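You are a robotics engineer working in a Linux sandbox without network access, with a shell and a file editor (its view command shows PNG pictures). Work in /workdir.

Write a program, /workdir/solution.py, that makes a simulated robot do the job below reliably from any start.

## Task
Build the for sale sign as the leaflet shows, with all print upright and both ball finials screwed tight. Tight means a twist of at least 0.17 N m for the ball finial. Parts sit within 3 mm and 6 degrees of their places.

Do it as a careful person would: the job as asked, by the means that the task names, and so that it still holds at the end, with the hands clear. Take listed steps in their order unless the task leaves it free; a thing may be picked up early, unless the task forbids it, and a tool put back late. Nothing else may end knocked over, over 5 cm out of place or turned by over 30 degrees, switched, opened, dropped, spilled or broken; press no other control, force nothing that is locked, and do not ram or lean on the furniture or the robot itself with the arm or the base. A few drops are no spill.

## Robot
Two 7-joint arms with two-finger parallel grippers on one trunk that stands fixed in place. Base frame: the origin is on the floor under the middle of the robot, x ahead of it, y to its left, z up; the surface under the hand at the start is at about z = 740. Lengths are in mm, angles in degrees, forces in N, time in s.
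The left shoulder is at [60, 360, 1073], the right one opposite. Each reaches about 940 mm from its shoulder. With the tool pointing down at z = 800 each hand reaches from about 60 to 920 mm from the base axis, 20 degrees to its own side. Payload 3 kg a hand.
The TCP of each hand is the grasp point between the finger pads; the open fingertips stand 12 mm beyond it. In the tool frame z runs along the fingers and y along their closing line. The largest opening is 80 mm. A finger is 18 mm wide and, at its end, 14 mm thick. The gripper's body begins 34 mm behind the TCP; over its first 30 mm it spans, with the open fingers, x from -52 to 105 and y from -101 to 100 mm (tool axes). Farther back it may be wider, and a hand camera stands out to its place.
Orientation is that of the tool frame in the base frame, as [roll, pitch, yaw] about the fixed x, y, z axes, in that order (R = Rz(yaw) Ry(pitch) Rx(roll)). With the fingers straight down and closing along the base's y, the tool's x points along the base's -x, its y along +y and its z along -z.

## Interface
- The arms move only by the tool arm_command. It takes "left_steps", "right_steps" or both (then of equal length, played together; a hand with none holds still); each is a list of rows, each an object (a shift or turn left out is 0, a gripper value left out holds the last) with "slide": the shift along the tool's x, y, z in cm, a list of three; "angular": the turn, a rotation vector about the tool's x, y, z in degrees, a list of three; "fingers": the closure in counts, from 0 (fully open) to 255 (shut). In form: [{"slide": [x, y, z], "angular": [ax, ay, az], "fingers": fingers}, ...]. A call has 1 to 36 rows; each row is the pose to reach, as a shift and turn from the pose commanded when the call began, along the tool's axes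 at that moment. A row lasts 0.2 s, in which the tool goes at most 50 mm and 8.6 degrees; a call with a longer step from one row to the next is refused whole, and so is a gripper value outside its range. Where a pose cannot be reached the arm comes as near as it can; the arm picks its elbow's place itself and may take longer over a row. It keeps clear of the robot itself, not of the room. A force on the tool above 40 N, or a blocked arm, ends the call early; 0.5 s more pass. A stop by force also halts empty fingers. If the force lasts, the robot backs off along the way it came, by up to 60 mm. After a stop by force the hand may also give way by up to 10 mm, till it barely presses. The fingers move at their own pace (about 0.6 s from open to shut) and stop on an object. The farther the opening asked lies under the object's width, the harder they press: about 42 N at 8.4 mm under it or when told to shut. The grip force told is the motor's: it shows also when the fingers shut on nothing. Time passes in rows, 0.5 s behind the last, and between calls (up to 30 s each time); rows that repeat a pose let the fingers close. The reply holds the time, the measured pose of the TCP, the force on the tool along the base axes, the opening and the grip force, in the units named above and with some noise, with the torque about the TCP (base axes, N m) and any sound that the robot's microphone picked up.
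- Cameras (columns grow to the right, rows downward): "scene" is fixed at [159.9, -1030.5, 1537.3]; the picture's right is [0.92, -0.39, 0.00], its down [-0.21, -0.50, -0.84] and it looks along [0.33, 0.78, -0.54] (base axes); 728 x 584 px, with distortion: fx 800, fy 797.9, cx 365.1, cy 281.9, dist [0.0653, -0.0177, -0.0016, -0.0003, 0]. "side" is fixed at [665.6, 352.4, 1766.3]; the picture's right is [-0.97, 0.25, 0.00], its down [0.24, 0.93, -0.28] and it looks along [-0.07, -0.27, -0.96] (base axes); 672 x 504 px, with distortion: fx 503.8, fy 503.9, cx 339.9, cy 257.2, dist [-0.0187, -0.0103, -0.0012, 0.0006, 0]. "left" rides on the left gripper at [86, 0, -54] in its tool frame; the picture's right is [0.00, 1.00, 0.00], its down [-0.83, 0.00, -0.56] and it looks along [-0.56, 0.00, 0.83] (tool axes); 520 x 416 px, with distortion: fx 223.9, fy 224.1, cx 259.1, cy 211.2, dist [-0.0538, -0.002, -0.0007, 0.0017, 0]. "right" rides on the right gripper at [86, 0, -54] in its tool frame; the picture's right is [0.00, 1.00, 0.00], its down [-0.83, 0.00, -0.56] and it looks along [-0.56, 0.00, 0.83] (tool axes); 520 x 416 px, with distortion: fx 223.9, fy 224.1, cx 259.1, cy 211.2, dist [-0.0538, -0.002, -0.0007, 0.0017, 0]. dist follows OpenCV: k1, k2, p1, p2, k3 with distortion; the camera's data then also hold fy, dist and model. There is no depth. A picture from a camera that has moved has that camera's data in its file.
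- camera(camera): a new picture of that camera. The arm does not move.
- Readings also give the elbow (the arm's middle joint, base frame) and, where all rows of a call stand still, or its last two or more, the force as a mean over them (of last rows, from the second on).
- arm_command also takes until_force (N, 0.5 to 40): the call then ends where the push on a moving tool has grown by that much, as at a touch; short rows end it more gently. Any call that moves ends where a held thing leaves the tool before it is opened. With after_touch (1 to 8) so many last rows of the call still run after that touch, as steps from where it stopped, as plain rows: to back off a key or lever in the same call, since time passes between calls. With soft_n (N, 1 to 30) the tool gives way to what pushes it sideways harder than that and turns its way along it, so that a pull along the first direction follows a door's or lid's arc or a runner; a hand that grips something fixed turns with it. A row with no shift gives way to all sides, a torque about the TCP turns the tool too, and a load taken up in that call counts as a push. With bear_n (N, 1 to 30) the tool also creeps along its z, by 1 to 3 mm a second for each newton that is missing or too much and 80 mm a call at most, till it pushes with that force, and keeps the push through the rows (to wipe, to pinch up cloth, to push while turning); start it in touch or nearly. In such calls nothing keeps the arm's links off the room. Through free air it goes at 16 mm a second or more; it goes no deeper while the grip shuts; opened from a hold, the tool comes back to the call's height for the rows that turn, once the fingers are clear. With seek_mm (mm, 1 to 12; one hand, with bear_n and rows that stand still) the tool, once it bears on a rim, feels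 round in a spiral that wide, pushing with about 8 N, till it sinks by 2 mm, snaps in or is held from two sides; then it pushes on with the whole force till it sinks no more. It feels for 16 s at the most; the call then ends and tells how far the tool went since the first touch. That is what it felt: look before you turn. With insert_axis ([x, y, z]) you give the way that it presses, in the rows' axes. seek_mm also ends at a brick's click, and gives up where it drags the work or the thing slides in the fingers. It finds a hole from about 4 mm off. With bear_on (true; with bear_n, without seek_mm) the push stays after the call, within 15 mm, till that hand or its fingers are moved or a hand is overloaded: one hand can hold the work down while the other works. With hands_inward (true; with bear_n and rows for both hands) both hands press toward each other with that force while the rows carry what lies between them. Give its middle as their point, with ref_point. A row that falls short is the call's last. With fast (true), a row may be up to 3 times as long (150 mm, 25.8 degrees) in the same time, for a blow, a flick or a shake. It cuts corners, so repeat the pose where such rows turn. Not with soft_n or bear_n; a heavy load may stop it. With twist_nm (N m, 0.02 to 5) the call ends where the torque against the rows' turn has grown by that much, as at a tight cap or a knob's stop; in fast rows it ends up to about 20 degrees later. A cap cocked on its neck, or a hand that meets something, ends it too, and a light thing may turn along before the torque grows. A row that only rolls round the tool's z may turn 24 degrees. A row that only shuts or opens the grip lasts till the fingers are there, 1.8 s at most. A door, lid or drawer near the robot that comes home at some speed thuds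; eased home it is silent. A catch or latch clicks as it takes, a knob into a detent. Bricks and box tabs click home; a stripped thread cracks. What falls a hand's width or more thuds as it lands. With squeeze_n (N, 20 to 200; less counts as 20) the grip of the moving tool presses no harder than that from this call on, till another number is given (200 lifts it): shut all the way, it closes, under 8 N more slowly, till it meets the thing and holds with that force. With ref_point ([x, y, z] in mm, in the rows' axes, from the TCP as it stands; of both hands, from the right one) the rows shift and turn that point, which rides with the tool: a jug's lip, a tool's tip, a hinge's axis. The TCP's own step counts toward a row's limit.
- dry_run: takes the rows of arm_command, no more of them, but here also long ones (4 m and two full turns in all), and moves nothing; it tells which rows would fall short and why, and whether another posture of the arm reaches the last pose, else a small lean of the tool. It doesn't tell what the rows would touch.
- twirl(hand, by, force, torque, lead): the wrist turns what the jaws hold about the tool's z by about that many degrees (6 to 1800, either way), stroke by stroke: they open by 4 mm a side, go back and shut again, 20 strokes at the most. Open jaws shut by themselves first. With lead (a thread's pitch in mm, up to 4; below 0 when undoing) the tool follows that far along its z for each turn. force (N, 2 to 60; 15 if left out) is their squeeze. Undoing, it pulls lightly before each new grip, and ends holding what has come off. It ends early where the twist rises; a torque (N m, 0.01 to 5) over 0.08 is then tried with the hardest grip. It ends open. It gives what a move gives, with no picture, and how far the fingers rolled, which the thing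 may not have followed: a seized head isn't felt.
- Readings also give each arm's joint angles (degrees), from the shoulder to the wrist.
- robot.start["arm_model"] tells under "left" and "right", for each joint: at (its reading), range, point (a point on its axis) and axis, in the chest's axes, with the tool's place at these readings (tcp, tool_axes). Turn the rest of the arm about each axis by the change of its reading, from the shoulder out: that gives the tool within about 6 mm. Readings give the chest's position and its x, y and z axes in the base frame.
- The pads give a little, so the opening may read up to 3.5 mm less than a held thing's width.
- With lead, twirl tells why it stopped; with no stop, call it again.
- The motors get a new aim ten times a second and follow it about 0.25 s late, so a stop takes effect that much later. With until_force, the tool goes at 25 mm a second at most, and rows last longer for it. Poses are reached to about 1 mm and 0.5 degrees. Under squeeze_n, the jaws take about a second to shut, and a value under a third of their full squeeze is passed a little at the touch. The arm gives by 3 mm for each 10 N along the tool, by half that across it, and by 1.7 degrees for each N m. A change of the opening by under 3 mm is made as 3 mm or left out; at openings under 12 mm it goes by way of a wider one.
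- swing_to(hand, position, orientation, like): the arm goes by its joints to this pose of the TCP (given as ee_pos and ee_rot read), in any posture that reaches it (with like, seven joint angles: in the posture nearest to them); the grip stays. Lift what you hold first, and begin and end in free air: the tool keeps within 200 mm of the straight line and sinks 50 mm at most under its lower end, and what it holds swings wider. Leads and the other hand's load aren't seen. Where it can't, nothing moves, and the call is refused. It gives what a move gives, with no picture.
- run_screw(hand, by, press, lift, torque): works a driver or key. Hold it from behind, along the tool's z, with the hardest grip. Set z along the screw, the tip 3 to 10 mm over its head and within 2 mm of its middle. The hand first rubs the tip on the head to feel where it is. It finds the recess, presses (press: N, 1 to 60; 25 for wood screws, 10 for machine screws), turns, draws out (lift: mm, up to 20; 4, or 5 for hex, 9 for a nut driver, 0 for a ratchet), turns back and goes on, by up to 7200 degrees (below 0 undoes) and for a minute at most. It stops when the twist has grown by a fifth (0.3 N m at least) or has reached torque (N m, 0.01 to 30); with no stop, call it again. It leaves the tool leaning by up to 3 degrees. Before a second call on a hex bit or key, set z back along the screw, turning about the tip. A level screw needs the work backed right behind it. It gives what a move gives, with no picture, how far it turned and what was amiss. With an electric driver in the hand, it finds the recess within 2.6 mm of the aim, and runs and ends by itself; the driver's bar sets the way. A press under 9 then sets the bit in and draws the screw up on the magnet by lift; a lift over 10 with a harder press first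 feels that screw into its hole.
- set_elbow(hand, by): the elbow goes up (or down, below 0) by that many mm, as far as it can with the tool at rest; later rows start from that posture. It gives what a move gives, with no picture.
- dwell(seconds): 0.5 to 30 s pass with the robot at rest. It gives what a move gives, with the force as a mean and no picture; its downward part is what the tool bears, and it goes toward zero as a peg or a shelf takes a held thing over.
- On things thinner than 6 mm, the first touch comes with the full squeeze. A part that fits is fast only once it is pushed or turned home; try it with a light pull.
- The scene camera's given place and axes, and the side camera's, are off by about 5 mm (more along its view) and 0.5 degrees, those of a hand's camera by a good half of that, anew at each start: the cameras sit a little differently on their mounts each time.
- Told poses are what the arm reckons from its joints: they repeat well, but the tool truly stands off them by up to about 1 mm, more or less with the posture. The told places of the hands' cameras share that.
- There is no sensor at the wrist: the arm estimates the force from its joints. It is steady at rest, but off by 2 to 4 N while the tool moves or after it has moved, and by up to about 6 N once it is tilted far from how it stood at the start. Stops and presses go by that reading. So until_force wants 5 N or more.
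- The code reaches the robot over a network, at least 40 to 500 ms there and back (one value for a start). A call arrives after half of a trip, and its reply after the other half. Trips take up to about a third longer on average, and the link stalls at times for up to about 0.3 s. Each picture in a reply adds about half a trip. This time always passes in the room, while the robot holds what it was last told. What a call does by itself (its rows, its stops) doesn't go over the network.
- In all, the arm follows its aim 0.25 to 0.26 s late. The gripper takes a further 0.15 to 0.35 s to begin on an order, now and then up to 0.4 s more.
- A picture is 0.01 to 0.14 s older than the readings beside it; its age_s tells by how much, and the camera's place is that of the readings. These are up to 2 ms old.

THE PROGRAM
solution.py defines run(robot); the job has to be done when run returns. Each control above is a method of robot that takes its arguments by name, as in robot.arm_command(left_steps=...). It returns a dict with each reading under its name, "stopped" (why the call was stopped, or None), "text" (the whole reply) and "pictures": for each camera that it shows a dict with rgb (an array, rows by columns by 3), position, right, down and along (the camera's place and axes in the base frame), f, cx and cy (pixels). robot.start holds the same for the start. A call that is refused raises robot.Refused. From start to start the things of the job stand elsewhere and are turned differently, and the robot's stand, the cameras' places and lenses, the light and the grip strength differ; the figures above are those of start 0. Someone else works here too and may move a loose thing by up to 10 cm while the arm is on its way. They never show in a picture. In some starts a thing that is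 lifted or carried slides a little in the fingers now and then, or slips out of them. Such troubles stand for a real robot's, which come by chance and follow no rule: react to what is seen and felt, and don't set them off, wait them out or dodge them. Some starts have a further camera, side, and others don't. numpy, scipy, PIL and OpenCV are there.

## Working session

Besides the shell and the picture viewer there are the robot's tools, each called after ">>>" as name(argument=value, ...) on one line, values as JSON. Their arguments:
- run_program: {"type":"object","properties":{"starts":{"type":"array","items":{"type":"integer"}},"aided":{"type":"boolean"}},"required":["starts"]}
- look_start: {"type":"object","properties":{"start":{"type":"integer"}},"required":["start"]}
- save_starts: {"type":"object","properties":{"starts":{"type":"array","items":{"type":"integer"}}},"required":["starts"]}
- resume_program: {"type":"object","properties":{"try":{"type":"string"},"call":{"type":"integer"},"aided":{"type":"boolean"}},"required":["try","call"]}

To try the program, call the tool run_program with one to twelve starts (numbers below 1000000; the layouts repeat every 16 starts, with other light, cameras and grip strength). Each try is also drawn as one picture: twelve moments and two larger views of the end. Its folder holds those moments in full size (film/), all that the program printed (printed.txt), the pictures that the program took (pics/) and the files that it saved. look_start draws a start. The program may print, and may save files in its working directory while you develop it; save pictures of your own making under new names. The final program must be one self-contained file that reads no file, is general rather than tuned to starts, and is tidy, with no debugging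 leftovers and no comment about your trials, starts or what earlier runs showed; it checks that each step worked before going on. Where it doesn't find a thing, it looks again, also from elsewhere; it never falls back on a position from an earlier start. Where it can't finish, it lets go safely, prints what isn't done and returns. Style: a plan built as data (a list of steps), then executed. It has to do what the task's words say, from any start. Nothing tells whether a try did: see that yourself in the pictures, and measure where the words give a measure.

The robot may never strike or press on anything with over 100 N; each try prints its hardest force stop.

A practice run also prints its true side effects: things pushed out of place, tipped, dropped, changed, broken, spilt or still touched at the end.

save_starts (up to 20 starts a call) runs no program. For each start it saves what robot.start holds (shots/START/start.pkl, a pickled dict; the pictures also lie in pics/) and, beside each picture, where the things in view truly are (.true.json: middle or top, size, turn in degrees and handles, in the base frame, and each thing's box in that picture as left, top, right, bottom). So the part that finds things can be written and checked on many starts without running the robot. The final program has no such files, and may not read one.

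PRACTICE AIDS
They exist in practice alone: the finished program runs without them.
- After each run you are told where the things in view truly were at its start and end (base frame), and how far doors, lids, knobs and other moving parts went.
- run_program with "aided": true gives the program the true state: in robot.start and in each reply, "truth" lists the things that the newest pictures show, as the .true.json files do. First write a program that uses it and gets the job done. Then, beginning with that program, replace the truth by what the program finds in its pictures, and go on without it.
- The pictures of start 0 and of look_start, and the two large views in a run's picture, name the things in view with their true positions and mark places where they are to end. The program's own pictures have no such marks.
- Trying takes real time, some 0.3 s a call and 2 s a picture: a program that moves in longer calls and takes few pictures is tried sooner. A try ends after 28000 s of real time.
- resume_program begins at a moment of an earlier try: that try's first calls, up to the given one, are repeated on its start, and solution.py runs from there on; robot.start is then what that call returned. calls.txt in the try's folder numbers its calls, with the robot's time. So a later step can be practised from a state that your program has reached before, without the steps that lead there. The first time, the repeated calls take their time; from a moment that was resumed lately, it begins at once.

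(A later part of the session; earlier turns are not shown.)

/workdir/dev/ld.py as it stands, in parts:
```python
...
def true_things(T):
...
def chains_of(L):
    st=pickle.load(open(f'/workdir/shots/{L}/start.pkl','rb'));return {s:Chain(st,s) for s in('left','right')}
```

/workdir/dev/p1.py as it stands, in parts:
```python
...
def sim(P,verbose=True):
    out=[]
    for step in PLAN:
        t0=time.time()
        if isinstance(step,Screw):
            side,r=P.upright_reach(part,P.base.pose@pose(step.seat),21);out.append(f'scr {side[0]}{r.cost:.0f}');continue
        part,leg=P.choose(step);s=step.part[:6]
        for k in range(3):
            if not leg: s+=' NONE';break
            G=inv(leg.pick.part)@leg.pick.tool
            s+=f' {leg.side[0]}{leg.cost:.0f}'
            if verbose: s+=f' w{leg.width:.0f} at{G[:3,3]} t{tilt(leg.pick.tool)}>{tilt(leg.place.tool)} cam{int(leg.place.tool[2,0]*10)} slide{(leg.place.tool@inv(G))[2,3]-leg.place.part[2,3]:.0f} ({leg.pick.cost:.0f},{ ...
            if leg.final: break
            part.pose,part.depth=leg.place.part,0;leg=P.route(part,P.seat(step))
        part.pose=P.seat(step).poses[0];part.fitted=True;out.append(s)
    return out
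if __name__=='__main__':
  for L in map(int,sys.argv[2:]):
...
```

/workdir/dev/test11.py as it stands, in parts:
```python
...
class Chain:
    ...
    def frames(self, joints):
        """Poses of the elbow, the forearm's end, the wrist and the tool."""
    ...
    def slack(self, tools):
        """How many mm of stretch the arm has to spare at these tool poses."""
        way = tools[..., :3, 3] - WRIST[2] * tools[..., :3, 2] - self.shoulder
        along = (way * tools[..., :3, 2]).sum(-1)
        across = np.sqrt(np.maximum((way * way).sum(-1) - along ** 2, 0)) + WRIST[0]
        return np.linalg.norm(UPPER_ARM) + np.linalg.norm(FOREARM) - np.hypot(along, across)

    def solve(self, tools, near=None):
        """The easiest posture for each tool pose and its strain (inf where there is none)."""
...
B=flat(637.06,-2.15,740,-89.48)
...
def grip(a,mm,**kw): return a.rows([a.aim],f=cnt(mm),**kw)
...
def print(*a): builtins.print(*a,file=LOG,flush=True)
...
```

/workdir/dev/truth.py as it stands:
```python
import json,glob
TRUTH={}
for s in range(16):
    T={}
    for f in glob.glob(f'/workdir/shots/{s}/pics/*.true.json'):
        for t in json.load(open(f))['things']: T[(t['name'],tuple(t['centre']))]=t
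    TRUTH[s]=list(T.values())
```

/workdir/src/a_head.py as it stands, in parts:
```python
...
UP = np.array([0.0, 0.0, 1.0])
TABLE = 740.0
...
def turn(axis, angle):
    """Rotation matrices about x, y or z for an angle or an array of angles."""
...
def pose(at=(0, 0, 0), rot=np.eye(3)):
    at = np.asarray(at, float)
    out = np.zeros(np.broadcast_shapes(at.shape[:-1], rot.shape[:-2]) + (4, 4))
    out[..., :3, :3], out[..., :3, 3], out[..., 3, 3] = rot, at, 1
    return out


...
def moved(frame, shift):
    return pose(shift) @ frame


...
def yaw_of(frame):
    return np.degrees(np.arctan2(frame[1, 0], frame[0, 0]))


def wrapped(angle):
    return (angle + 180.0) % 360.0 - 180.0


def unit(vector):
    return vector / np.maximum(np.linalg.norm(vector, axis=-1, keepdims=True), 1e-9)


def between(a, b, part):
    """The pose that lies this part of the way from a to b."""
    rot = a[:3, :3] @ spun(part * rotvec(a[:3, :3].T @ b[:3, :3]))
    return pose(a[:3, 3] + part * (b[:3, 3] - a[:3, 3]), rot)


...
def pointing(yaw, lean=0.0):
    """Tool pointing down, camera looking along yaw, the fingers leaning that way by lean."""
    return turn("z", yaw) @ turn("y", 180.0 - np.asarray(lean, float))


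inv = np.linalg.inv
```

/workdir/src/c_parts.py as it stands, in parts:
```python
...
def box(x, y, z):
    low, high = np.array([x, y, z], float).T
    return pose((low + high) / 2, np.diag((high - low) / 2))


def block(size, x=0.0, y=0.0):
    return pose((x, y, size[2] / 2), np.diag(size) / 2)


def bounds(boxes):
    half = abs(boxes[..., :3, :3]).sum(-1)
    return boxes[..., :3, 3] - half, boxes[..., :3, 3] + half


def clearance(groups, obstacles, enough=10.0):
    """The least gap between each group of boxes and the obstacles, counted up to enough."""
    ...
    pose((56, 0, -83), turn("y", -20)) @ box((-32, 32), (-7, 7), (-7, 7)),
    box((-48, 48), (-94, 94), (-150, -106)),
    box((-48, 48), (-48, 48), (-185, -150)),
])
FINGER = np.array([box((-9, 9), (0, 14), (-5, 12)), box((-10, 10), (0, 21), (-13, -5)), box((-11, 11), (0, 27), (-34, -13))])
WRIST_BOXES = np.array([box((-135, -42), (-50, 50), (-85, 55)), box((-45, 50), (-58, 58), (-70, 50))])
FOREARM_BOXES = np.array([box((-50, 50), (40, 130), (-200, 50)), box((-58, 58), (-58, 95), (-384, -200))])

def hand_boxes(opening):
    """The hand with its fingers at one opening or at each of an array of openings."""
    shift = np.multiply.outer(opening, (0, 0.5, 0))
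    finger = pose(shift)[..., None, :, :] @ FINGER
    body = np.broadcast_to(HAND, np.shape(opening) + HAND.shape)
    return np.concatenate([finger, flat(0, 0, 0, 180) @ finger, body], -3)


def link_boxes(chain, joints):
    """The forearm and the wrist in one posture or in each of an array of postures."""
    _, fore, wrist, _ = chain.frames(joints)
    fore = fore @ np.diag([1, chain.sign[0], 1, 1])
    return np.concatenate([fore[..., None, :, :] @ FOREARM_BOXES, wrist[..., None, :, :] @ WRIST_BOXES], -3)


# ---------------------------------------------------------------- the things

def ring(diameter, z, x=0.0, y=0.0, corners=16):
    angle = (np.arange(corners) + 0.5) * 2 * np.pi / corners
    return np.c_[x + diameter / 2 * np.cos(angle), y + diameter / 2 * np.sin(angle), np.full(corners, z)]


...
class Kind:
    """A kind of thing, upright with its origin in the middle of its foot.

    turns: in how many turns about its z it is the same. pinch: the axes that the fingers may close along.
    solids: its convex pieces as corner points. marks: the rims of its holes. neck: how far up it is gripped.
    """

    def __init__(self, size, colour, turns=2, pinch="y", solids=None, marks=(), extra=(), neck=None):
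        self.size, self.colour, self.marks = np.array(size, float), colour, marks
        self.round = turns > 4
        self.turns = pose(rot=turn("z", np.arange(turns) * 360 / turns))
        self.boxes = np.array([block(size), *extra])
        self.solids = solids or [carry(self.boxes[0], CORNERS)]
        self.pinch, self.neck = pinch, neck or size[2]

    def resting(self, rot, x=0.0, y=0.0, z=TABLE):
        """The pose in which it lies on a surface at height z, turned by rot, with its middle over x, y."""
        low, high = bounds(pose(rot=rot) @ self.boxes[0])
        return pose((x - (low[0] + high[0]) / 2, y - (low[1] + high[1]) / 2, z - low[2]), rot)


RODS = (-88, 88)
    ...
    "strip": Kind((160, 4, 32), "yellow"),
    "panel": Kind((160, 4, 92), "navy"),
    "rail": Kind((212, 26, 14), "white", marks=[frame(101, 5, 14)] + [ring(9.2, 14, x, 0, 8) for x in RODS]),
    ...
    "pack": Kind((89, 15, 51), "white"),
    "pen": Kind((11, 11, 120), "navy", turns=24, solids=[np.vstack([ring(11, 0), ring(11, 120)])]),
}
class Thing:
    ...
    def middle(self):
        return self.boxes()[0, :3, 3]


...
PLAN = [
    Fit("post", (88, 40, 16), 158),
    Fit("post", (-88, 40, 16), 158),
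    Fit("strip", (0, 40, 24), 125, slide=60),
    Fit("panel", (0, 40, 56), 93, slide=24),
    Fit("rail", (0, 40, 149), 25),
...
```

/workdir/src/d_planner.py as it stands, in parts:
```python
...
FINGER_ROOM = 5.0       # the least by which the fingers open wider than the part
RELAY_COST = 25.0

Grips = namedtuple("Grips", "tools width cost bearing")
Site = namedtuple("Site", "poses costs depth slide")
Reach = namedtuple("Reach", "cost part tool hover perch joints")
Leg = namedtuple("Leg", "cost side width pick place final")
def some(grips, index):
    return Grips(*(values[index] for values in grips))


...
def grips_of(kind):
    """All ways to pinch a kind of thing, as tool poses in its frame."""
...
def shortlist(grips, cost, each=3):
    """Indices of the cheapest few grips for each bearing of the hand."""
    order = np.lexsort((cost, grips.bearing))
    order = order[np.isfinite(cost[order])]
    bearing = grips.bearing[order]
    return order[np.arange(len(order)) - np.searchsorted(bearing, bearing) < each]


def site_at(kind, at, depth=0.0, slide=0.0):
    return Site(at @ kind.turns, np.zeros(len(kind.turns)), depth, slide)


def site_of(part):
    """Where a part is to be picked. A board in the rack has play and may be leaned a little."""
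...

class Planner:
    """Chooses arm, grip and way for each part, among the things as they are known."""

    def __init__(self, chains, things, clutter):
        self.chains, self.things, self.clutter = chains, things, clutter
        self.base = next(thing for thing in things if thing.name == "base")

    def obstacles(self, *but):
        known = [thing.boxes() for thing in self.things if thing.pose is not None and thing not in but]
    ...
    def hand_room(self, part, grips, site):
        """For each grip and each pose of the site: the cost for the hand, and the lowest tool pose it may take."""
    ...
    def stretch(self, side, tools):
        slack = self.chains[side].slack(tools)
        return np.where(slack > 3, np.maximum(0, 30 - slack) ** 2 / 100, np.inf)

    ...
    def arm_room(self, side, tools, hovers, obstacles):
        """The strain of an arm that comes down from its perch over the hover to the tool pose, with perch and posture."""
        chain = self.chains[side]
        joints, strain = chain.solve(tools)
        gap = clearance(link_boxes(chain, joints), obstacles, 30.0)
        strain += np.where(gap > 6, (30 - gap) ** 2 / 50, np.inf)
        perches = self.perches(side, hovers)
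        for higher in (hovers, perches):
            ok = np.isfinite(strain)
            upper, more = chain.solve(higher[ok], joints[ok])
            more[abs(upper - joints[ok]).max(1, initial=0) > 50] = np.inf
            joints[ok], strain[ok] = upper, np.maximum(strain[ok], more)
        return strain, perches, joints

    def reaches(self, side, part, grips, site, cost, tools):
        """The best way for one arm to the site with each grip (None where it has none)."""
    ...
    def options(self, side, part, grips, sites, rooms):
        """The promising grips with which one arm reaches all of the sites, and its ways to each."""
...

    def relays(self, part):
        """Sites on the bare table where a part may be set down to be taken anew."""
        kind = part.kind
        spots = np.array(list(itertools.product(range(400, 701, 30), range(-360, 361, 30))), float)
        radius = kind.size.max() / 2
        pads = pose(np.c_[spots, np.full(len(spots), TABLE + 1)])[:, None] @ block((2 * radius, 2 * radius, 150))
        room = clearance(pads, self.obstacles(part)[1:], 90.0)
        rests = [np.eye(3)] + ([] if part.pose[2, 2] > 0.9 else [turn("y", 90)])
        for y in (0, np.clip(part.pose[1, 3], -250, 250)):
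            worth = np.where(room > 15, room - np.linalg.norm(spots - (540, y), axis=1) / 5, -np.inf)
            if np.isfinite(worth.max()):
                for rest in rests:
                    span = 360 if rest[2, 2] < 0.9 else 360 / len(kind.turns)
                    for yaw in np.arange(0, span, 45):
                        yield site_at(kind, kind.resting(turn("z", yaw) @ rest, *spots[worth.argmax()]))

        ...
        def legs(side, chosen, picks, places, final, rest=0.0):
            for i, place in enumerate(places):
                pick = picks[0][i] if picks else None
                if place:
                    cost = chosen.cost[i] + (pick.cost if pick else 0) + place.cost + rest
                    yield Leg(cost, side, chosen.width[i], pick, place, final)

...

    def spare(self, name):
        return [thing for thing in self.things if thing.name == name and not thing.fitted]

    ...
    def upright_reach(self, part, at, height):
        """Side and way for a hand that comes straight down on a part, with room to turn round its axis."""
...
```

```bash
cd /workdir && python3 - <<'E'
s=open('src/d_planner.py').read()
a=s.index('    def relays(self, part):');b=s.index('    def spare(self, name):')
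s=s[:a]+'''    def picks(self, part):
        """For each arm, the grips with which it can take a part from where it is, and its ways there."""
        grips, site = grips_of(part.kind), site_of(part)
        room = self.hand_room(part, grips, site)
        return {side: self.options(side, part, grips, [site], [room]) for side in self.chains}

    def relays(self, part, keep_free):
        """Sites on the bare table where a part may be set down to be taken anew."""
        kind = part.kind
        obstacles = np.concatenate([self.obstacles(part)[1:], keep_free])
        spots = np.array(list(itertools.product(range(370, 761, 30), range(-510, 511, 30), [TABLE])))
        room = clearance(pose(spots)[:, None] @ block((2, 2, 100)), obstacles, kind.size.max() / 2 + 80)
        rests = [np.eye(3)] + ([] if part.pose[2, 2] > 0.9 else [turn("y", 90)])
        for y in (0, np.clip(part.pose[1, 3], -300, 300)):
            spot = spots[(room - np.linalg.norm(spots[:, :2] - (540, y), axis=1) / 5).argmax()]
            room[np.linalg.norm(spots - spot, axis=1) < 100] = -np.inf
            for rest in rests:
                for yaw in np.arange(0, 360 if rest[2, 2] < 0.9 else 360 / len(kind.turns), 45):
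                    at = kind.resting(turn("z", yaw) @ rest, *spot[:2])
                    if clearance((at @ kind.boxes)[None], obstacles, 25.0)[0] > 20:
                        yield site_at(kind, at)

    def ways(self, side, part, grips, site):
        return self.reaches(side, part, grips, site, *self.hand_room(part, grips, site))

    def detours(self, part, starts, later, goal, keep_free=NO_BOXES):
        """Legs to the table from which a second leg, among the things as they will be later, leads to the goal."""
        grips, twin = grips_of(part.kind), later.things[self.things.index(part)]
        arrival = later.hand_room(twin, grips, goal)
        ends = {side: later.options(side, twin, grips, [goal], [arrival]) for side in self.chains}
        for relay in self.relays(part, keep_free):
            onward = [leg.cost for side, (chosen, (places,)) in ends.items()
                      for leg in legs(side, chosen, later.ways(side, twin, chosen, relay), places, True)]
            if onward:
                for side, (chosen, (picks,)) in starts.items():
                    yield from legs(side, chosen, picks, self.ways(side, part, chosen, relay), False, RELAY_COST + min(onward))

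    def route(self, part, goal):
        """The first leg of a part's way to its goal, or None."""
        grips, sites = grips_of(part.kind), [site_of(part), goal]
        rooms = [self.hand_room(part, grips, site) for site in sites]
        found = []
        for side in self.chains:
            chosen, (picks, places) = self.options(side, part, grips, sites, rooms)
            found += legs(side, chosen, picks, places, True)
        if part.kind.stands and (not found or cheapest(found).cost > RELAY_COST + 10):
            found += self.detours(part, self.picks(part), self, goal)
        return cheapest(found)

    def onward(self, part, side, grip, width, goal):
        """The leg that is left for a part that an arm holds, or None."""
        held = Grips(grip[None], np.array([width]), np.zeros(1), np.zeros(1))
        here = [Reach(0.0, *[None] * 5)]
        direct = cheapest(legs(side, held, here, self.ways(side, part, held, goal), True))
        return direct or cheapest(self.detours(part, {side: (held, [here])}, self, goal))

'''+s[b:]
s=s.replace('''def site_at(''','''def legs(side, grips, picks, places, final, rest=0.0):
    return [Leg(cost + pick.cost + place.cost + rest, side, width, pick, place, final)
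            for cost, width, pick, place in zip(grips.cost, grips.width, picks, places) if pick and place]


def cheapest(ways):
    return min(filter(None, ways), key=lambda way: way.cost, default=None)


def site_at(''')
s=s.replace('''RELAY_COST = 25.0
''','''RELAY_COST = 25.0
NO_BOXES = np.zeros((0, 4, 4))
''')
s=s.rstrip()+'''

    def ahead(self, at, count):
        """The table as it will be with the base at this pose, once the first steps of the plan are done."""
        later = Planner(self.chains, [copy.copy(thing) for thing in self.things], self.clutter)
        later.base.pose = at
        for step in PLAN[:count]:
            if isinstance(step, Fit):
                part = later.spare(step.part)[0]
                part.pose, part.fitted = at @ pose(step.seat), True
        return later

    def sweep(self, goal):
        return np.array([between(self.base.pose, goal, part) for part in np.linspace(0, 1, 7)]) @ self.base.kind.boxes[0]

    def hindrances(self, at):
        """Parts that lie in the base's way to this pose or will be hard to get at behind the sign, with their steps."""
        sweep = self.sweep(at) if at is not self.base.pose else NO_BOXES
        last = {step.part: count for count, step in enumerate(PLAN) if isinstance(step, Fit)}
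        for index, part in enumerate(self.things):
            if part.name in last and part.kind.stands:
                later = self.ahead(at, last[part.name])
                twin = later.things[index] = copy.copy(part)
                easiest = cheapest(way for _, (ways,) in later.picks(twin).values() for way in ways)
                if not easiest or easiest.cost > 22 or clearance(part.boxes()[None], sweep, 20.0)[0] < 15:
                    yield part, later, later.seat(PLAN[last[part.name]])

    def hauls(self, goal):
        """Ways for both hands, each on a rod, to slide the base to a pose; or None."""
        path = np.array([between(self.base.pose, goal, part) for part in np.linspace(0, 1, 4)])
        yaws, leans = np.array(list(itertools.product(range(0, 360, 15), (0, -20, -40, 20)))).T
        obstacles, pairs = self.obstacles(self.base), []
        for rods in (RODS, RODS[::-1]):
            found = []
            for (side, chain), x in zip(self.chains.items(), rods):
                tools = path[:, None] @ pose((x, 40, 160), pointing(yaws, leans))
                hovers = moved(tools[0], (0, 0, 60))
                cost, perches, joints = self.arm_room(side, tools[0], hovers, obstacles)
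                boxes, near = [], joints
                for tool in tools:
                    now, strain = chain.solve(tool, near)
                    boxes.append(np.concatenate([tool[:, None] @ hand_boxes(40), link_boxes(chain, now)], 1))
                    blocked = (clearance(boxes[-1], obstacles) < 5) | (abs(now - near).max(1) > 50)
                    cost, near = np.where(blocked, np.inf, np.maximum(cost, strain + self.stretch(side, tool))), now
                found.append([(Reach(cost[i] + abs(leans[i]) / 40, goal, tools[0, i], hovers[i], perches[i], joints[i]),
                               np.array(boxes)[:, i]) for i in np.argsort(cost)[:30] if cost[i] < 15])
            pairs += itertools.product(*found)
        for (left, a), (right, b) in sorted(pairs, key=lambda pair: pair[0][0].cost + pair[1][0].cost):
            if all(clearance(mine[None], other, 50.0)[0] > 40 for mine, other in zip(a, b)):
                return dict(zip(self.chains, (left, right)))
        return None


class Siting:
    """Finds the nearest place for the base at which the arms reach every seat."""

    def __init__(self, planner):
        self.planner = planner
        fixed = [thing for thing in planner.things if thing.depth or thing.name in ("base", "rack", "stand")]
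        self.loose = np.concatenate([thing.boxes() for thing in planner.things if thing not in fixed])
        self.fixed = Planner(planner.chains, fixed, planner.clutter).obstacles(planner.base)[1:]
        self.bare = planner.ahead(planner.base.pose, 0)
        for thing, twin in zip(planner.things, self.bare.things):
            twin.pose = twin.pose if thing in fixed else None
        self.order = list(range(len(PLAN)))
        self.tries = {count: self.worth_trying(count) for count in self.order if isinstance(PLAN[count], Fit)}

    def worth_trying(self, count):
        """Arms and grips for a step, each with the price of getting the part into that grip."""
        step, now = PLAN[count], self.planner
        later = now.ahead(now.base.pose, count)
        part = later.spare(step.part)[0]
        sign = Planner(now.chains, [thing for thing in later.things if thing.fitted or thing is later.base], NO_BOXES)

        def fitting(grips):
            return some(grips, shortlist(grips, grips.cost + sign.hand_room(part, grips, sign.seat(step))[0].min(1), 1))
        relayed = [(side, fitting(grips_of(part.kind))) for side in now.chains] if part.kind.stands else []
        if not part.depth or step.part == "strip":
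            return [(*way, 0.0) for way in relayed]
        direct = [(side, fitting(grips), 0.0) for side, (grips, _) in later.picks(part).items()]
        return direct + [(*way, 12.0) for way in relayed]

    def burden(self, at, limit):
        """How awkward the plan is with the base at a pose; inf from the limit on."""
        total = 0.0
        for count in self.order:
            step, later = PLAN[count], self.bare.ahead(at, count)
            if isinstance(step, Screw):
                cost = later.upright_reach(None, at @ pose(step.seat), 21)[1].cost * 2
            else:
                part, cost = later.spare(step.part)[0], np.inf
                for side, grips, price in self.tries[count]:
                    if cost > 8 + price:
                        ways = later.ways(side, part, grips, later.seat(step))
                        cost = min([cost] + [price + own + way.cost for own, way in zip(grips.cost, ways) if way])
            total += max(0.0, cost - 8)
            if total >= limit:
                self.order.insert(0, self.order.pop(self.order.index(count)))
                return np.inf
        return total

    def best(self):
        """The pose for the base and the ways for the hands to slide it there (None if it stays)."""
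        start = self.planner.base.pose
        best, least = (start, None), min(self.burden(start, 120.0), 120.0)
        moves = np.array(list(itertools.product(range(-240, 61, 30), range(-180, 181, 30), range(-90, 91, 15))), float)
        parts = np.linspace(0, 1, 7)[1:, None, None] * moves
        shifts = start[:3, 3] + parts * (1, 1, 0)
        paths = pose(shifts, turn("z", parts[..., 2]) @ start[:3, :3]).swapaxes(0, 1)
        sweeps = paths @ self.planner.base.kind.boxes[0]
        price = 35 + np.hypot(moves[:, 0], moves[:, 1]) / 15 + abs(moves[:, 2]) / 6
        for part in self.loose:
            price += 10 * (clearance(sweeps, part[None], 20.0) < 15)
        price[clearance(sweeps, self.fixed, 15.0) < 12] = np.inf
        for index in np.argsort(price)[:500]:
            if price[index] >= least:
                break
            cost = price[index] + self.burden(paths[index, -1], least - price[index])
            hauls = self.planner.hauls(paths[index, -1]) if cost < least else None
            if hauls:
                best, least = (paths[index, -1], hauls), cost
        return best


'''
open('src/d_planner.py','w').write(s)
s=open('src/c_parts.py').read()
s=s.replace("extra=(), neck=None):","extra=(), neck=None, stands=True):").replace("self.pinch, self.neck = pinch, neck or size[2]","self.pinch, self.neck, self.stands = pinch, neck or size[2], stands")
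s=s.replace('Kind((160, 4, 92), "navy")','Kind((160, 4, 92), "navy", stands=False)').replace('turns=24, solids=[np.vstack([ring(11, 0)','turns=24, stands=False, solids=[np.vstack([ring(11, 0)')
s=s.replace("neck: how far up it is gripped.\n","neck: how far up it is gripped.\n    stands: whether it can be left standing on the bare table.\n")
open('src/c_parts.py','w').write(s)
s=open('dev/p1.py').read()
s=s[:s.index("if __name__")]+'''def prepare(P):
    t0=time.time();goal,hauls=Siting(P).best();out=[f'site {time.time()-t0:.0f}s']
    def room(at):
        keep=P.sweep(at) if at is not P.base.pose else NO_BOXES
        for part,later,seat in P.hindrances(at):
            leg=cheapest(P.detours(part,P.picks(part),later,seat,keep))
            out.append(f'clear {part.name} '+(f'{leg.side[0]}{leg.cost:.0f}({leg.pick.cost:.0f})' if leg else 'NONE'))
            if leg: part.pose,part.depth=leg.place.part,0
    room(goal)
    if hauls:
        out.append(f'DRAG {(goal-P.base.pose)[:2,3]} {wrapped(yaw_of(goal)-yaw_of(P.base.pose)):.0f}');P.base.pose=goal;room(goal)
    return out
if __name__=='__main__':
  for L in map(int,sys.argv[2:]):
    P=Planner(chains_of(L),true_things(TRUTH[L]),np.zeros((0,4,4)));t0=time.time()
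    v=sys.argv[1]=='v';print(L,('\\n' if v else '|').join(prepare(P)+sim(P,v)),round(time.time()-t0),flush=True)
'''
open('dev/p1.py','w').write(s)
E
export OMP_NUM_THREADS=1 OPENBLAS_NUM_THREADS=1; (python3 dev/p1.py q 0 1 2 3 4 5 6 7 > tmp/o1.txt 2>&1 &  python3 dev/p1.py q 8 9 10 11 12 13 14 15 > tmp/o2.txt 2>&1; wait); cat tmp/o1.txt tmp/o2.txt
```

```text
0 site 12s|clear holder r33(2)|clear finial NONE|post r1|post r1|strip l44 l9|panel l0|rail r1|finial r7|scr l0|finial NONE|scr r0|plate l0|orange l3|teal t l6|green  l1|holder r5|pack r8|pen r0 34
1 site 11s|clear finial NONE|DRAG [ 0. 30.] 0|clear finial NONE|post r1|post r1|strip l44 r9|panel l2|rail r1|finial l33 l7|scr r0|finial NONE|scr l2|plate l3|orange l3|teal t l6|green  l1|holder r6|pack r7|pen r0 41
2 site 11s|post r1|post r1|strip l43 r8|panel l0|rail l1|finial r8|scr r0|finial l33 l7|scr l0|plate l0|orange r3|teal t l6|green  l1|holder r5|pack l49 r7|pen r0 48
3 site 15s|post r1|post r1|strip l43 r8|panel l0|rail r3|finial r7|scr r0|finial r12|scr r0|plate l0|orange l3|teal t l18|green  l7|holder r6|pack r7|pen r0 39
4 site 12s|clear holder NONE|post r1|post r1|strip l43 l8|panel l0|rail r1|finial r7|scr l0|finial r33 r7|scr l0|plate l0|orange l3|teal t l18|green  l4|holder NONE|pack r8|pen r0 34
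5 site 19s|DRAG [-90.   0.] 15|post r1|post r1|strip l43 l8|panel l0|rail l1|finial r7|scr l0|finial r7|scr r0|plate l0|orange r7|teal t r12|green  r19|holder r31 l6|pack r32 l7|pen r2 36
6 site 24s|clear rail r29(0)|DRAG [-150.   30.] 0|post r1|post r1|strip l43 l8|panel l0|rail r1|finial l33 l7|scr r0|finial r36 r7|scr r0|plate l0|orange l4|teal t l5|green  r1|holder l6|pack l24|pen r2 59
7 site 9s|clear finial NONE|post r1|post r1|strip l44 r9|panel l0|rail r1|finial r7|scr r0|finial NONE|scr l0|plate l0|orange l4|teal t l6|green  l1|holder r14|pack r8|pen r0 26
8 site 15s|post r1|post r3|strip l43 l8|panel l0|rail l1|finial r8|scr r0|finial r15|scr l0|plate l0|orange l3|teal t l5|green  l1|holder l5|pack r15|pen r0 31
9 site 11s|post r1|post r1|strip l43 l8|panel l0|rail l1|finial r7|scr r0|finial r38 r7|scr r0|plate r0|orange r3|teal t l6|green  r1|holder r6|pack r7|pen r0 38
10 site 10s|clear finial NONE|clear finial NONE|post r1|post r1|strip l43 r8|panel l15|rail r1|finial NONE|scr r0|finial NONE|scr r0|plate l3|orange l3|teal t l6|green  l1|holder r30 r5|pack r32 r7|pen r0 35
11 site 14s|clear pack r33(1)|post r1|post r1|strip l44 l8|panel r0|rail r2|finial r7|scr r0|finial l13|scr r0|plate r0|orange l3|teal t l6|green  r0|holder r5|pack r7|pen r0 33
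12 site 16s|post r1|post r1|strip l43 r8|panel l0|rail l1|finial r7|scr r0|finial l8|scr r0|plate l0|orange l4|teal t l19|green  l18|holder r34 l6|pack r8|pen r0 33
13 site 34s|clear rail l29(0)|clear finial r33(0)|clear finial l36(2)|DRAG [-120. -150.] -15|post r1|post r1|strip l43 l9|panel l0|rail l1|finial l7|scr l0|finial l7|scr r0|plate l0|orange r5|teal t r19|green  r3|holder r5|pack l8|pen r0 61
14 site 11s|clear finial NONE|post r1|post r1|strip l43 r8|panel l1|rail r1|finial r33 l7|scr r0|finial NONE|scr r0|plate r1|orange l3|teal t l5|green  l1|holder r6|pack r7|pen r0 35
15 site 9s|post r1|post r1|strip l43 r8|panel l15|rail r1|finial r7|scr r0|finial r13|scr l0|plate l1|orange l3|teal t l6|green  l1|holder r5|pack r9|pen r0 22
```

```bash
cd /workdir && cat > dev/p3.py <<'E'
exec(open('/workdir/dev/ld.py').read())
for L,name in((0,'finial'),(1,'finial'),(7,'finial'),(10,'finial'),(14,'finial'),(4,'holder')):
  P=Planner(chains_of(L),true_things(TRUTH[L]),np.zeros((0,4,4)))
  for part in P.spare(name):
    if part.middle()[0]<740: continue
    g=grips_of(part.kind);cost,tools=P.hand_room(part,g,site_of(part));gi,si=np.nonzero(np.isfinite(cost));T=tools[gi,si]
    print(L,name,part.middle(),part.pose[:3,2],'room',len(T),'widths',np.unique(g.width[gi]))
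    for side,ch in P.chains.items():
        sl=ch.slack(T);ok=sl>3
        if not ok.any(): print('  ',side,'max slack',sl.max(initial=-999));continue
        q,st=ch.solve(T[ok]);f=np.isfinite(st);B=link_boxes(ch,q[f]);gap=clearance(B,P.obstacles(part),30.)
        i=gap.argmax()
        print('  ',side,'slack ok',ok.sum(),sl.max().round(),'ik',f.sum(),'gap',gap.max().round(),[(t.name,round(clearance(B[i][None],t.boxes(),50.)[0])) for t in P.things if t is not part and clearance(B[i][None],t.boxes(),50.)[0]<30],'picks',len(P.picks(part)[side][0].cost))
E
python3 dev/p3.py
```

```text
0 finial [ 765. -173.  752.] [-1.  0.  0.] room 0 widths []
   left max slack -999.0
   right max slack -999.0
1 finial [ 835. -119.  752.] [-0.2  1.   0. ] room 704 widths [24. 39.]
   left max slack -90.06336455787402
   right max slack -8.16876164670282
7 finial [ 944. -315.  752.] [0.7 0.7 0. ] room 1618 widths [24. 39.]
   left max slack -210.63324034042148
   right max slack -7.3830196278540825
10 finial [898. -95. 752.] [ 0.8 -0.6  0. ] room 1570 widths [24. 39.]
   left max slack -67.40161904880938
   right slack ok 8 4.0 ik 8 gap -22.0 [('base', -22)] picks 0
10 finial [ 837. -225.  752.] [-0.9  0.5  0. ] room 244 widths [24. 39.]
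   left max slack -143.72006578334162
   right slack ok 36 32.0 ik 36 gap -0.0 [('base', 0)] picks 0
14 finial [ 876. -354.  752.] [ 0.9 -0.3  0. ] room 236 widths [24. 39.]
   left max slack -241.03297197959796
   right slack ok 16 23.0 ik 16 gap 5.0 [('base', 6), ('post', 5), ('post', 27)] picks 0
4 holder [870.  32. 757.] [0. 0. 1.] room 2670 widths [24.]
   left max slack -67.28606971313604
   right slack ok 118 21.0 ik 112 gap -3.0 [('base', -3), ('post', -3)] picks 0
```

```bash
cd /workdir && python3 - <<'E'
s=open('src/c_parts.py').read()
s=s.replace("box((-48, 48), (-94, 94), (-150, -106)),\n    box((-48, 48), (-48, 48), (-185, -150)),","box((-26, 26), (-94, 94), (-155, -126)),\n    box((-47, 47), (-26, 26), (-185, -107)),\n    box((-36, 36), (-47, 47), (-185, -107)),")
a=s.index('WRIST_BOXES = ');b=s.index('def hand_boxes')
s=s[:a]+'''
# The wrist and the forearm of the right arm as balls: x, y, z and radius.
WRIST_BALLS = np.array([(0, -20, 0, 52), (0, 20, 0, 52), (-44, 0, -5, 56), (-88, 0, 15, 50), (-88, 0, -45, 52)], float)
FOREARM_BALLS = np.array([(0, 55, 0, 54), (0, 85, 0, 50), (0, 78, -45, 46), (0, 72, -90, 42), (0, 68, -135, 42),
                          (0, 45, -180, 52), (0, 15, -220, 62), (0, 0, -270, 62), (0, 0, -330, 62)], float)


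'''+s[b:]
a=s.index('def link_boxes');b=s.index('# ---------------------------------------------------------------- the things')
s=s[:a]+'''def link_balls(chain, joints):
    """The forearm and the wrist in each of an array of postures: the balls' middles and their radii."""
    _, fore, wrist, _ = chain.frames(joints)
    middles = [(balls[:, :3] * (1, chain.sign[0], 1)) @ link[:, :3, :3].swapaxes(1, 2) + link[:, None, :3, 3]
               for link, balls in ((fore, FOREARM_BALLS), (wrist, WRIST_BALLS))]
    return np.concatenate(middles, 1), np.r_[FOREARM_BALLS[:, 3], WRIST_BALLS[:, 3]]


def link_clearance(chain, joints, obstacles, enough=30.0):
    middles, radii = link_balls(chain, joints)
    tall = obstacles[bounds(obstacles)[1][:, 2] > (middles[..., 2] - radii).min(initial=np.inf) - enough]
    half = np.linalg.norm(tall[:, :3, :3], axis=1)
    local = np.einsum("nbki,kij->nbkj", middles[:, :, None] - tall[:, :3, 3], tall[:, :3, :3] / half[:, None])
    gaps = np.linalg.norm(np.maximum(abs(local) - half, 0), axis=-1) - radii[:, None]
    return gaps.min((1, 2), initial=enough)


'''+s[b:]
open('src/c_parts.py','w').write(s)
s=open('src/d_planner.py').read()
s=s.replace("gap = clearance(link_boxes(chain, joints), obstacles, 30.0)","gap = link_clearance(chain, joints, obstacles)")
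s=s.replace('''                boxes, near = [], joints
                for tool in tools:
                    now, strain = chain.solve(tool, near)
                    boxes.append(np.concatenate([tool[:, None] @ hand_boxes(40), link_boxes(chain, now)], 1))
                    blocked = (clearance(boxes[-1], obstacles) < 5) | (abs(now - near).max(1) > 50)
                    cost, near = np.where(blocked, np.inf, np.maximum(cost, strain + self.stretch(side, tool))), now
                found.append([(Reach(cost[i] + abs(leans[i]) / 40, goal, tools[0, i], hovers[i], perches[i], joints[i]),
                               np.array(boxes)[:, i]) for i in np.argsort(cost)[:30] if cost[i] < 15])
            pairs += itertools.product(*found)
        for (left, a), (right, b) in sorted(pairs, key=lambda pair: pair[0][0].cost + pair[1][0].cost):
            if all(clearance(mine[None], other, 50.0)[0] > 40 for mine, other in zip(a, b)):
                return dict(zip(self.chains, (left, right)))
''','''                hands, postures = tools[:, :, None] @ hand_boxes(40), [joints]
                for tool, hand in zip(tools, hands):
                    now, strain = chain.solve(tool, postures[-1])
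                    blocked = (clearance(hand, obstacles) < 5) | (abs(now - postures[-1]).max(1) > 50)
                    cost = np.where(blocked, np.inf, np.maximum(cost, strain + self.stretch(side, tool)))
                    postures.append(now)
                found.append([(Reach(cost[i] + abs(leans[i]) / 40, goal, tools[0, i], hovers[i], perches[i], joints[i]),
                               hands[0, i], link_balls(chain, np.array(postures)[:, i]))
                              for i in np.argsort(cost)[:30] if cost[i] < 15])
            pairs += itertools.product(*found)
        for (left, hand, (a, radii)), (right, other, (b, _)) in sorted(pairs, key=lambda pair: pair[0][0].cost + pair[1][0].cost):
            links = np.linalg.norm(a[:, :, None] - b[:, None], axis=-1) - radii[:, None] - radii
            if links.min() > 50 and clearance(hand[None], other, 50.0)[0] > 40:
                return dict(zip(self.chains, (left, right)))
''')
open('src/d_planner.py','w').write(s)
s=open('dev/p3.py').read()
s=s.replace("B=link_boxes(ch,q[f]);gap=clearance(B,P.obstacles(part),30.)","gap=link_clearance(ch,q[f],P.obstacles(part))").replace(",[(t.name,round(clearance(B[i][None],t.boxes(),50.)[0])) for t in P.things if t is not part and clearance(B[i][None],t.boxes(),50.)[0]<30]","").replace("len(P.picks(part)[side][0].cost)","sorted(round(w.cost) for w in P.picks(part)[side][1][0])[:5]")
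open('dev/p3.py','w').write(s)
E
python3 dev/p3.py
```

```text
0 finial [ 765. -173.  752.] [-1.  0.  0.] room 0 widths []
   left max slack -999.0
   right max slack -999.0
1 finial [ 835. -119.  752.] [-0.2  1.   0. ] room 852 widths [24. 39.]
   left max slack -90.06336455787402
   right slack ok 144 15.0 ik 144 gap 1.0 picks []
7 finial [ 944. -315.  752.] [0.7 0.7 0. ] room 1624 widths [24. 39.]
   left max slack -210.63324034042148
   right max slack -1.9489454843435396
10 finial [898. -95. 752.] [ 0.8 -0.6  0. ] room 1580 widths [24. 39.]
   left max slack -56.53558142600582
   right slack ok 8 4.0 ik 8 gap -45.0 picks []
10 finial [ 837. -225.  752.] [-0.9  0.5  0. ] room 312 widths [24. 39.]
   left max slack -141.000511910593
   right slack ok 64 34.0 ik 64 gap -2.0 picks []
14 finial [ 876. -354.  752.] [ 0.9 -0.3  0. ] room 246 widths [24. 39.]
   left max slack -231.86745098919982
   right slack ok 26 33.0 ik 26 gap 14.0 picks [11, 11, 13, 13]
4 holder [870.  32. 757.] [0. 0. 1.] room 2670 widths [24.]
   left max slack -67.28606971313604
   right slack ok 118 21.0 ik 112 gap 3.0 picks []
```

```bash
cd /workdir && python3 - <<'E'
s=open('src/d_planner.py').read()
s=s.replace('''    def relays(self, part, keep_free):''','''    def ease(self, part):
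        """The cost of the easiest way to take a part."""
        return min((way.cost for _, (ways,) in self.picks(part).values() for way in ways), default=np.inf)

    def fetch(self, part):
        """A leg that pinches a lying round part askew and slides it nearer over the table; or None."""
        grips, site = askew(part)
        found = []
        for side, chain in self.chains.items():
            chosen, (picks,) = self.options(side, part, grips, [site], [self.hand_room(part, grips, site)])
            inward = unit((chain.shoulder - part.middle()) * (1, 1, 0))
            for cost, pick in zip(chosen.cost, picks):
                for length in (50, 25):
                    end = moved(pick.tool, length * inward + UP)
                    load = np.concatenate([end @ hand_boxes(50), moved(part.boxes(), length * inward + UP)])
                    if clearance(load[None], self.obstacles(part)[1:])[0] > 3:
                        place = pick._replace(tool=end, part=moved(part.pose, length * inward))
                        found.append(Leg(cost + pick.cost + 100 / length, side, 45.0, pick, place, False))
        return cheapest(found)

    def relays(self, part, keep_free):''')
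s=s.replace('''class Planner:''','''def askew(part):
    """Wide grips on a lying round part, with a site at which it counts as turned a little."""
    grips, about = grips_of(part.kind), pose(part.middle())
    lying = part.kind.round and part.pose[2, 2] < 0.5
    grips = some(grips, (grips.width == part.kind.size[1]) & lying)
    poses = about @ pose(rot=turn("z", np.array([-35, -20, 0, 20, 35]))) @ inv(about) @ part.pose
    return grips._replace(width=np.full(len(grips.width), 45.0)), Site(poses, np.array([4, 1, 0, 1, 4]), 0.0, 0.0)


class Planner:''')
a=s.index('    def hindrances(self, at):');b=s.index('    def hauls(self, goal):')
s=s[:a]+'''    def outlook(self, part, at):
        """The table as it will be when a part has its turn, with the base at this pose, and the part's seat."""
        count = max(count for count, step in enumerate(PLAN) if isinstance(step, Fit) and step.part == part.name)
        later = self.ahead(at, count, part)
        return later, later.seat(PLAN[count])

    def loose(self):
        return [thing for thing in self.things if thing.name in LOOSE and not thing.fitted and thing.pose is not None]

    def hemmed_in(self, at):
        """The loose parts that will be hard to get at when their turn comes, with the base at this pose."""
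        laters = [(part, self.outlook(part, at)[0]) for part in self.loose()]
        return [part for part, later in laters if later.ease(later.things[self.things.index(part)]) > AWKWARD]

'''+s[b:]
s=s.replace('''    def ahead(self, at, count):''','''    def ahead(self, at, count, left=None):''').replace('''                part = later.spare(step.part)[0]
                part.pose, part.fitted = at @ pose(step.seat), True
''','''                part = next(twin for thing, twin in zip(self.things, later.things)
                            if twin.name == step.part and not twin.fitted and thing is not left)
                part.pose, part.fitted = at @ pose(step.seat), True
''').replace('''        for step in PLAN[:count]:
            if isinstance(step, Fit):
''','''        for step in PLAN[self.done:count]:
            if isinstance(step, Fit):
''').replace('''    def __init__(self, chains, things, clutter):
        self.chains, self.things, self.clutter = chains, things, clutter
''','''    def __init__(self, chains, things, clutter):
        self.chains, self.things, self.clutter = chains, things, clutter
        self.done = 0       # how many steps of the plan are done
''').replace('''RELAY_COST = 25.0
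''','''RELAY_COST = 25.0
AWKWARD = 20.0          # a pick that costs more is made early, while there is room for it
LOOSE = ("rail", "holder", "pack", "finial")
''')
s=s.replace('''        fixed = [thing for thing in planner.things if thing.depth or thing.name in ("base", "rack", "stand")]
        self.loose = np.concatenate([thing.boxes() for thing in planner.things if thing not in fixed])
''','''        self.loose = planner.loose()
        fixed = [thing for thing in planner.things if thing not in self.loose]
''')
s=s.replace('''        self.order = list(range(len(PLAN)))
        self.tries = {count: self.worth_trying(count) for count in self.order if isinstance(PLAN[count], Fit)}
''','''        self.tries = {count: self.worth_trying(count) for count, step in enumerate(PLAN) if isinstance(step, Fit)}
        self.tests = [functools.partial(self.seating, count) for count in range(len(PLAN))]
        for part in self.loose:
            if self.bare.ease(part) > AWKWARD:
                self.tests.append(functools.partial(self.taking, part, self.worth_taking(part)))
''')
a=s.index('    def burden(self, at, limit):');b=s.index('    def best(self):')
s=s[:a]+'''    def worth_taking(self, part):
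        """Arms, grips and sites with which a loose part could be taken if the base and the posts were gone."""
        free = self.bare.ahead(moved(self.bare.base.pose, (0, 0, -500)), 2)
        found = []
        for grips, site, price in ((grips_of(part.kind), site_of(part), 0.0), (*askew(part), 5.0)):
            room = free.hand_room(part, grips, site)
            found += [(side, free.options(side, part, grips, [site], [room])[0], site, price) for side in free.chains]
        return found

    def taking(self, part, tries, at):
        """The cost of taking a hemmed-in part before or after the posts are up."""
        laters = [self.bare.ahead(at, count) for count in (0, 2)]
        return min([100.0] + [price + way.cost for later in laters for side, grips, site, price in tries
                              for way in later.ways(side, part, grips, site) if way])

    def seating(self, count, at):
        """The cost of a step of the plan."""
        step, later = PLAN[count], self.bare.ahead(at, count)
        if isinstance(step, Screw):
            return 2 * later.upright_reach(None, at @ pose(step.seat), 21)[1].cost
        part, cost = later.spare(step.part)[0], np.inf
        for side, grips, price in self.tries[count]:
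            if cost > 8 + price:
                ways = later.ways(side, part, grips, later.seat(step))
                cost = min([cost] + [price + own + way.cost for own, way in zip(grips.cost, ways) if way])
        return cost

    def burden(self, at, limit):
        """How awkward the job is with the base at a pose; inf from the limit on."""
        total = 0.0
        for index, test in enumerate(self.tests):
            total += max(0.0, test(at) - 8)
            if total >= limit:
                self.tests.insert(0, self.tests.pop(index))
                return np.inf
        return total

'''+s[b:]
s=s.replace("min(self.burden(start, 120.0), 120.0)","min(self.burden(start, 200.0), 200.0)").replace("clearance(sweeps, part[None], 20.0)","clearance(sweeps, part.boxes(), 20.0)")
open('src/d_planner.py','w').write(s)
s=open('dev/p1.py').read()
a=s.index('def prepare(P)');b=s.index("if __name__")
s=s[:a]+'''def room(P,at,out,keep=NO_BOXES):
    for part in list(P.todo):
        for k in range(3):
            later,seat=P.outlook(part,at)
            leg=cheapest(P.detours(part,P.picks(part),later,seat,keep)) if P.ease(part)<(AWKWARD if P.done<2 and not len(keep) else 60) else None
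            if leg: out.append(f'clear {part.name} {leg.side[0]}{leg.cost:.0f}({leg.pick.cost:.0f})');part.pose,part.depth=leg.place.part,0;P.todo.remove(part);break
            leg=P.fetch(part)
            if not leg or leg.cost>30: break
            out.append(f'fetch {leg.cost:.0f}');part.pose=leg.place.part
def prepare(P):
    t0=time.time();goal,hauls=Siting(P).best();out=[f'site {time.time()-t0:.0f}s']
    P.todo=P.hemmed_in(goal)
    if hauls:
        keep=P.sweep(goal);P.todo+=[p for p in P.loose() if p not in P.todo and clearance(p.boxes()[None],keep,20.)[0]<15]
        room(P,goal,out,keep)
        out.append(f'DRAG {(goal-P.base.pose)[:2,3]} {wrapped(yaw_of(goal)-yaw_of(P.base.pose)):.0f}');P.base.pose=goal
    return out
'''+s[b:]
s=s.replace("    for step in PLAN:\n        t0=time.time()\n","    for P.done,step in enumerate(PLAN):\n        P.todo=[p for p in P.todo if not p.fitted]\n        room(P,P.base.pose,out)\n        t0=time.time()\n")
open('dev/p1.py','w').write(s)
E
export OMP_NUM_THREADS=1 OPENBLAS_NUM_THREADS=1; (python3 dev/p1.py q 0 1 2 3 4 5 6 7 > tmp/o1.txt 2>&1 &  python3 dev/p1.py q 8 9 10 11 12 13 14 15 > tmp/o2.txt 2>&1; wait); cat tmp/o1.txt tmp/o2.txt | sed -E 's/\|(post|scr|rail|plate|pen|panel|green|orange) +[lr][0-4]\b//g'
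```

```text
0 site 16s|clear holder r33(2)|strip l44 l9|finial r7|finial r41 r7|teal t l6|holder r5|pack r8 42
1 site 26s|clear holder r31(0)|DRAG [-90. -60.] 0|clear finial r43(6)|strip l43 r8|finial r7|finial l13|teal t l6|holder r6|pack r8 51
2 site 15s|strip l43 r8|finial r8|finial l33 l7|teal t l6|holder r5|pack l51 r7 56
3 site 21s|strip l43 r8|finial r7|finial r8|teal t l18|holder r5|pack r7 39
4 site 15s|clear holder r49(12)|strip l43 l8|finial r7|finial r7|teal t l17|holder l7|pack r8 30
5 site 23s|DRAG [-90.   0.] 15|strip l43 l8|finial r7|finial r7|teal t r10|green  r11|holder r30 l5|pack r32 l7 40
6 site 31s|DRAG [-60. -60.] 15|strip l43 r8|finial l10|finial r36 r7|orange l10|teal t l25|holder l6|pack r32 l7 62
7 site 12s|fetch 22|clear finial r41(6)|strip l44 r9|finial l7|finial r7|teal t l6|holder r8|pack r8 27
8 site 18s|strip l43 l8|finial r9|finial r11|teal t l5|holder l5|pack r15 36
9 site 14s|strip l43 l8|finial r7|finial r19|teal t l6|holder r6|pack r7 28
10 site 17s|clear rail r29(0)|DRAG [-120.   30.] 0|fetch 15|clear finial r39(2)|strip l43 l8|panel l15|finial l7|finial r39 l7|teal t l6|holder r30 r5|pack r17 63
11 site 16s|clear pack r33(0)|strip l44 l8|finial r7|finial l13|teal t l6|holder r5|pack r7 35
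12 site 17s|strip l43 r8|finial r7|finial l8|teal t l17|green  l6|holder r31 l6|pack r8 34
13 site 20s|clear rail l29(0)|DRAG [-30.   0.] 0|strip l43 l8|finial r7|finial r36 l7|orange r9|teal t r18|holder l30 l5|pack l8 48
14 site 15s|clear finial r44(11)|strip l43 r8|finial l7|finial r33 l7|teal t l5|holder r6|pack r7 48
15 site 14s|strip l43 r8|panel l15|finial r7|finial r15|teal t l6|holder r5|pack r8 29
```

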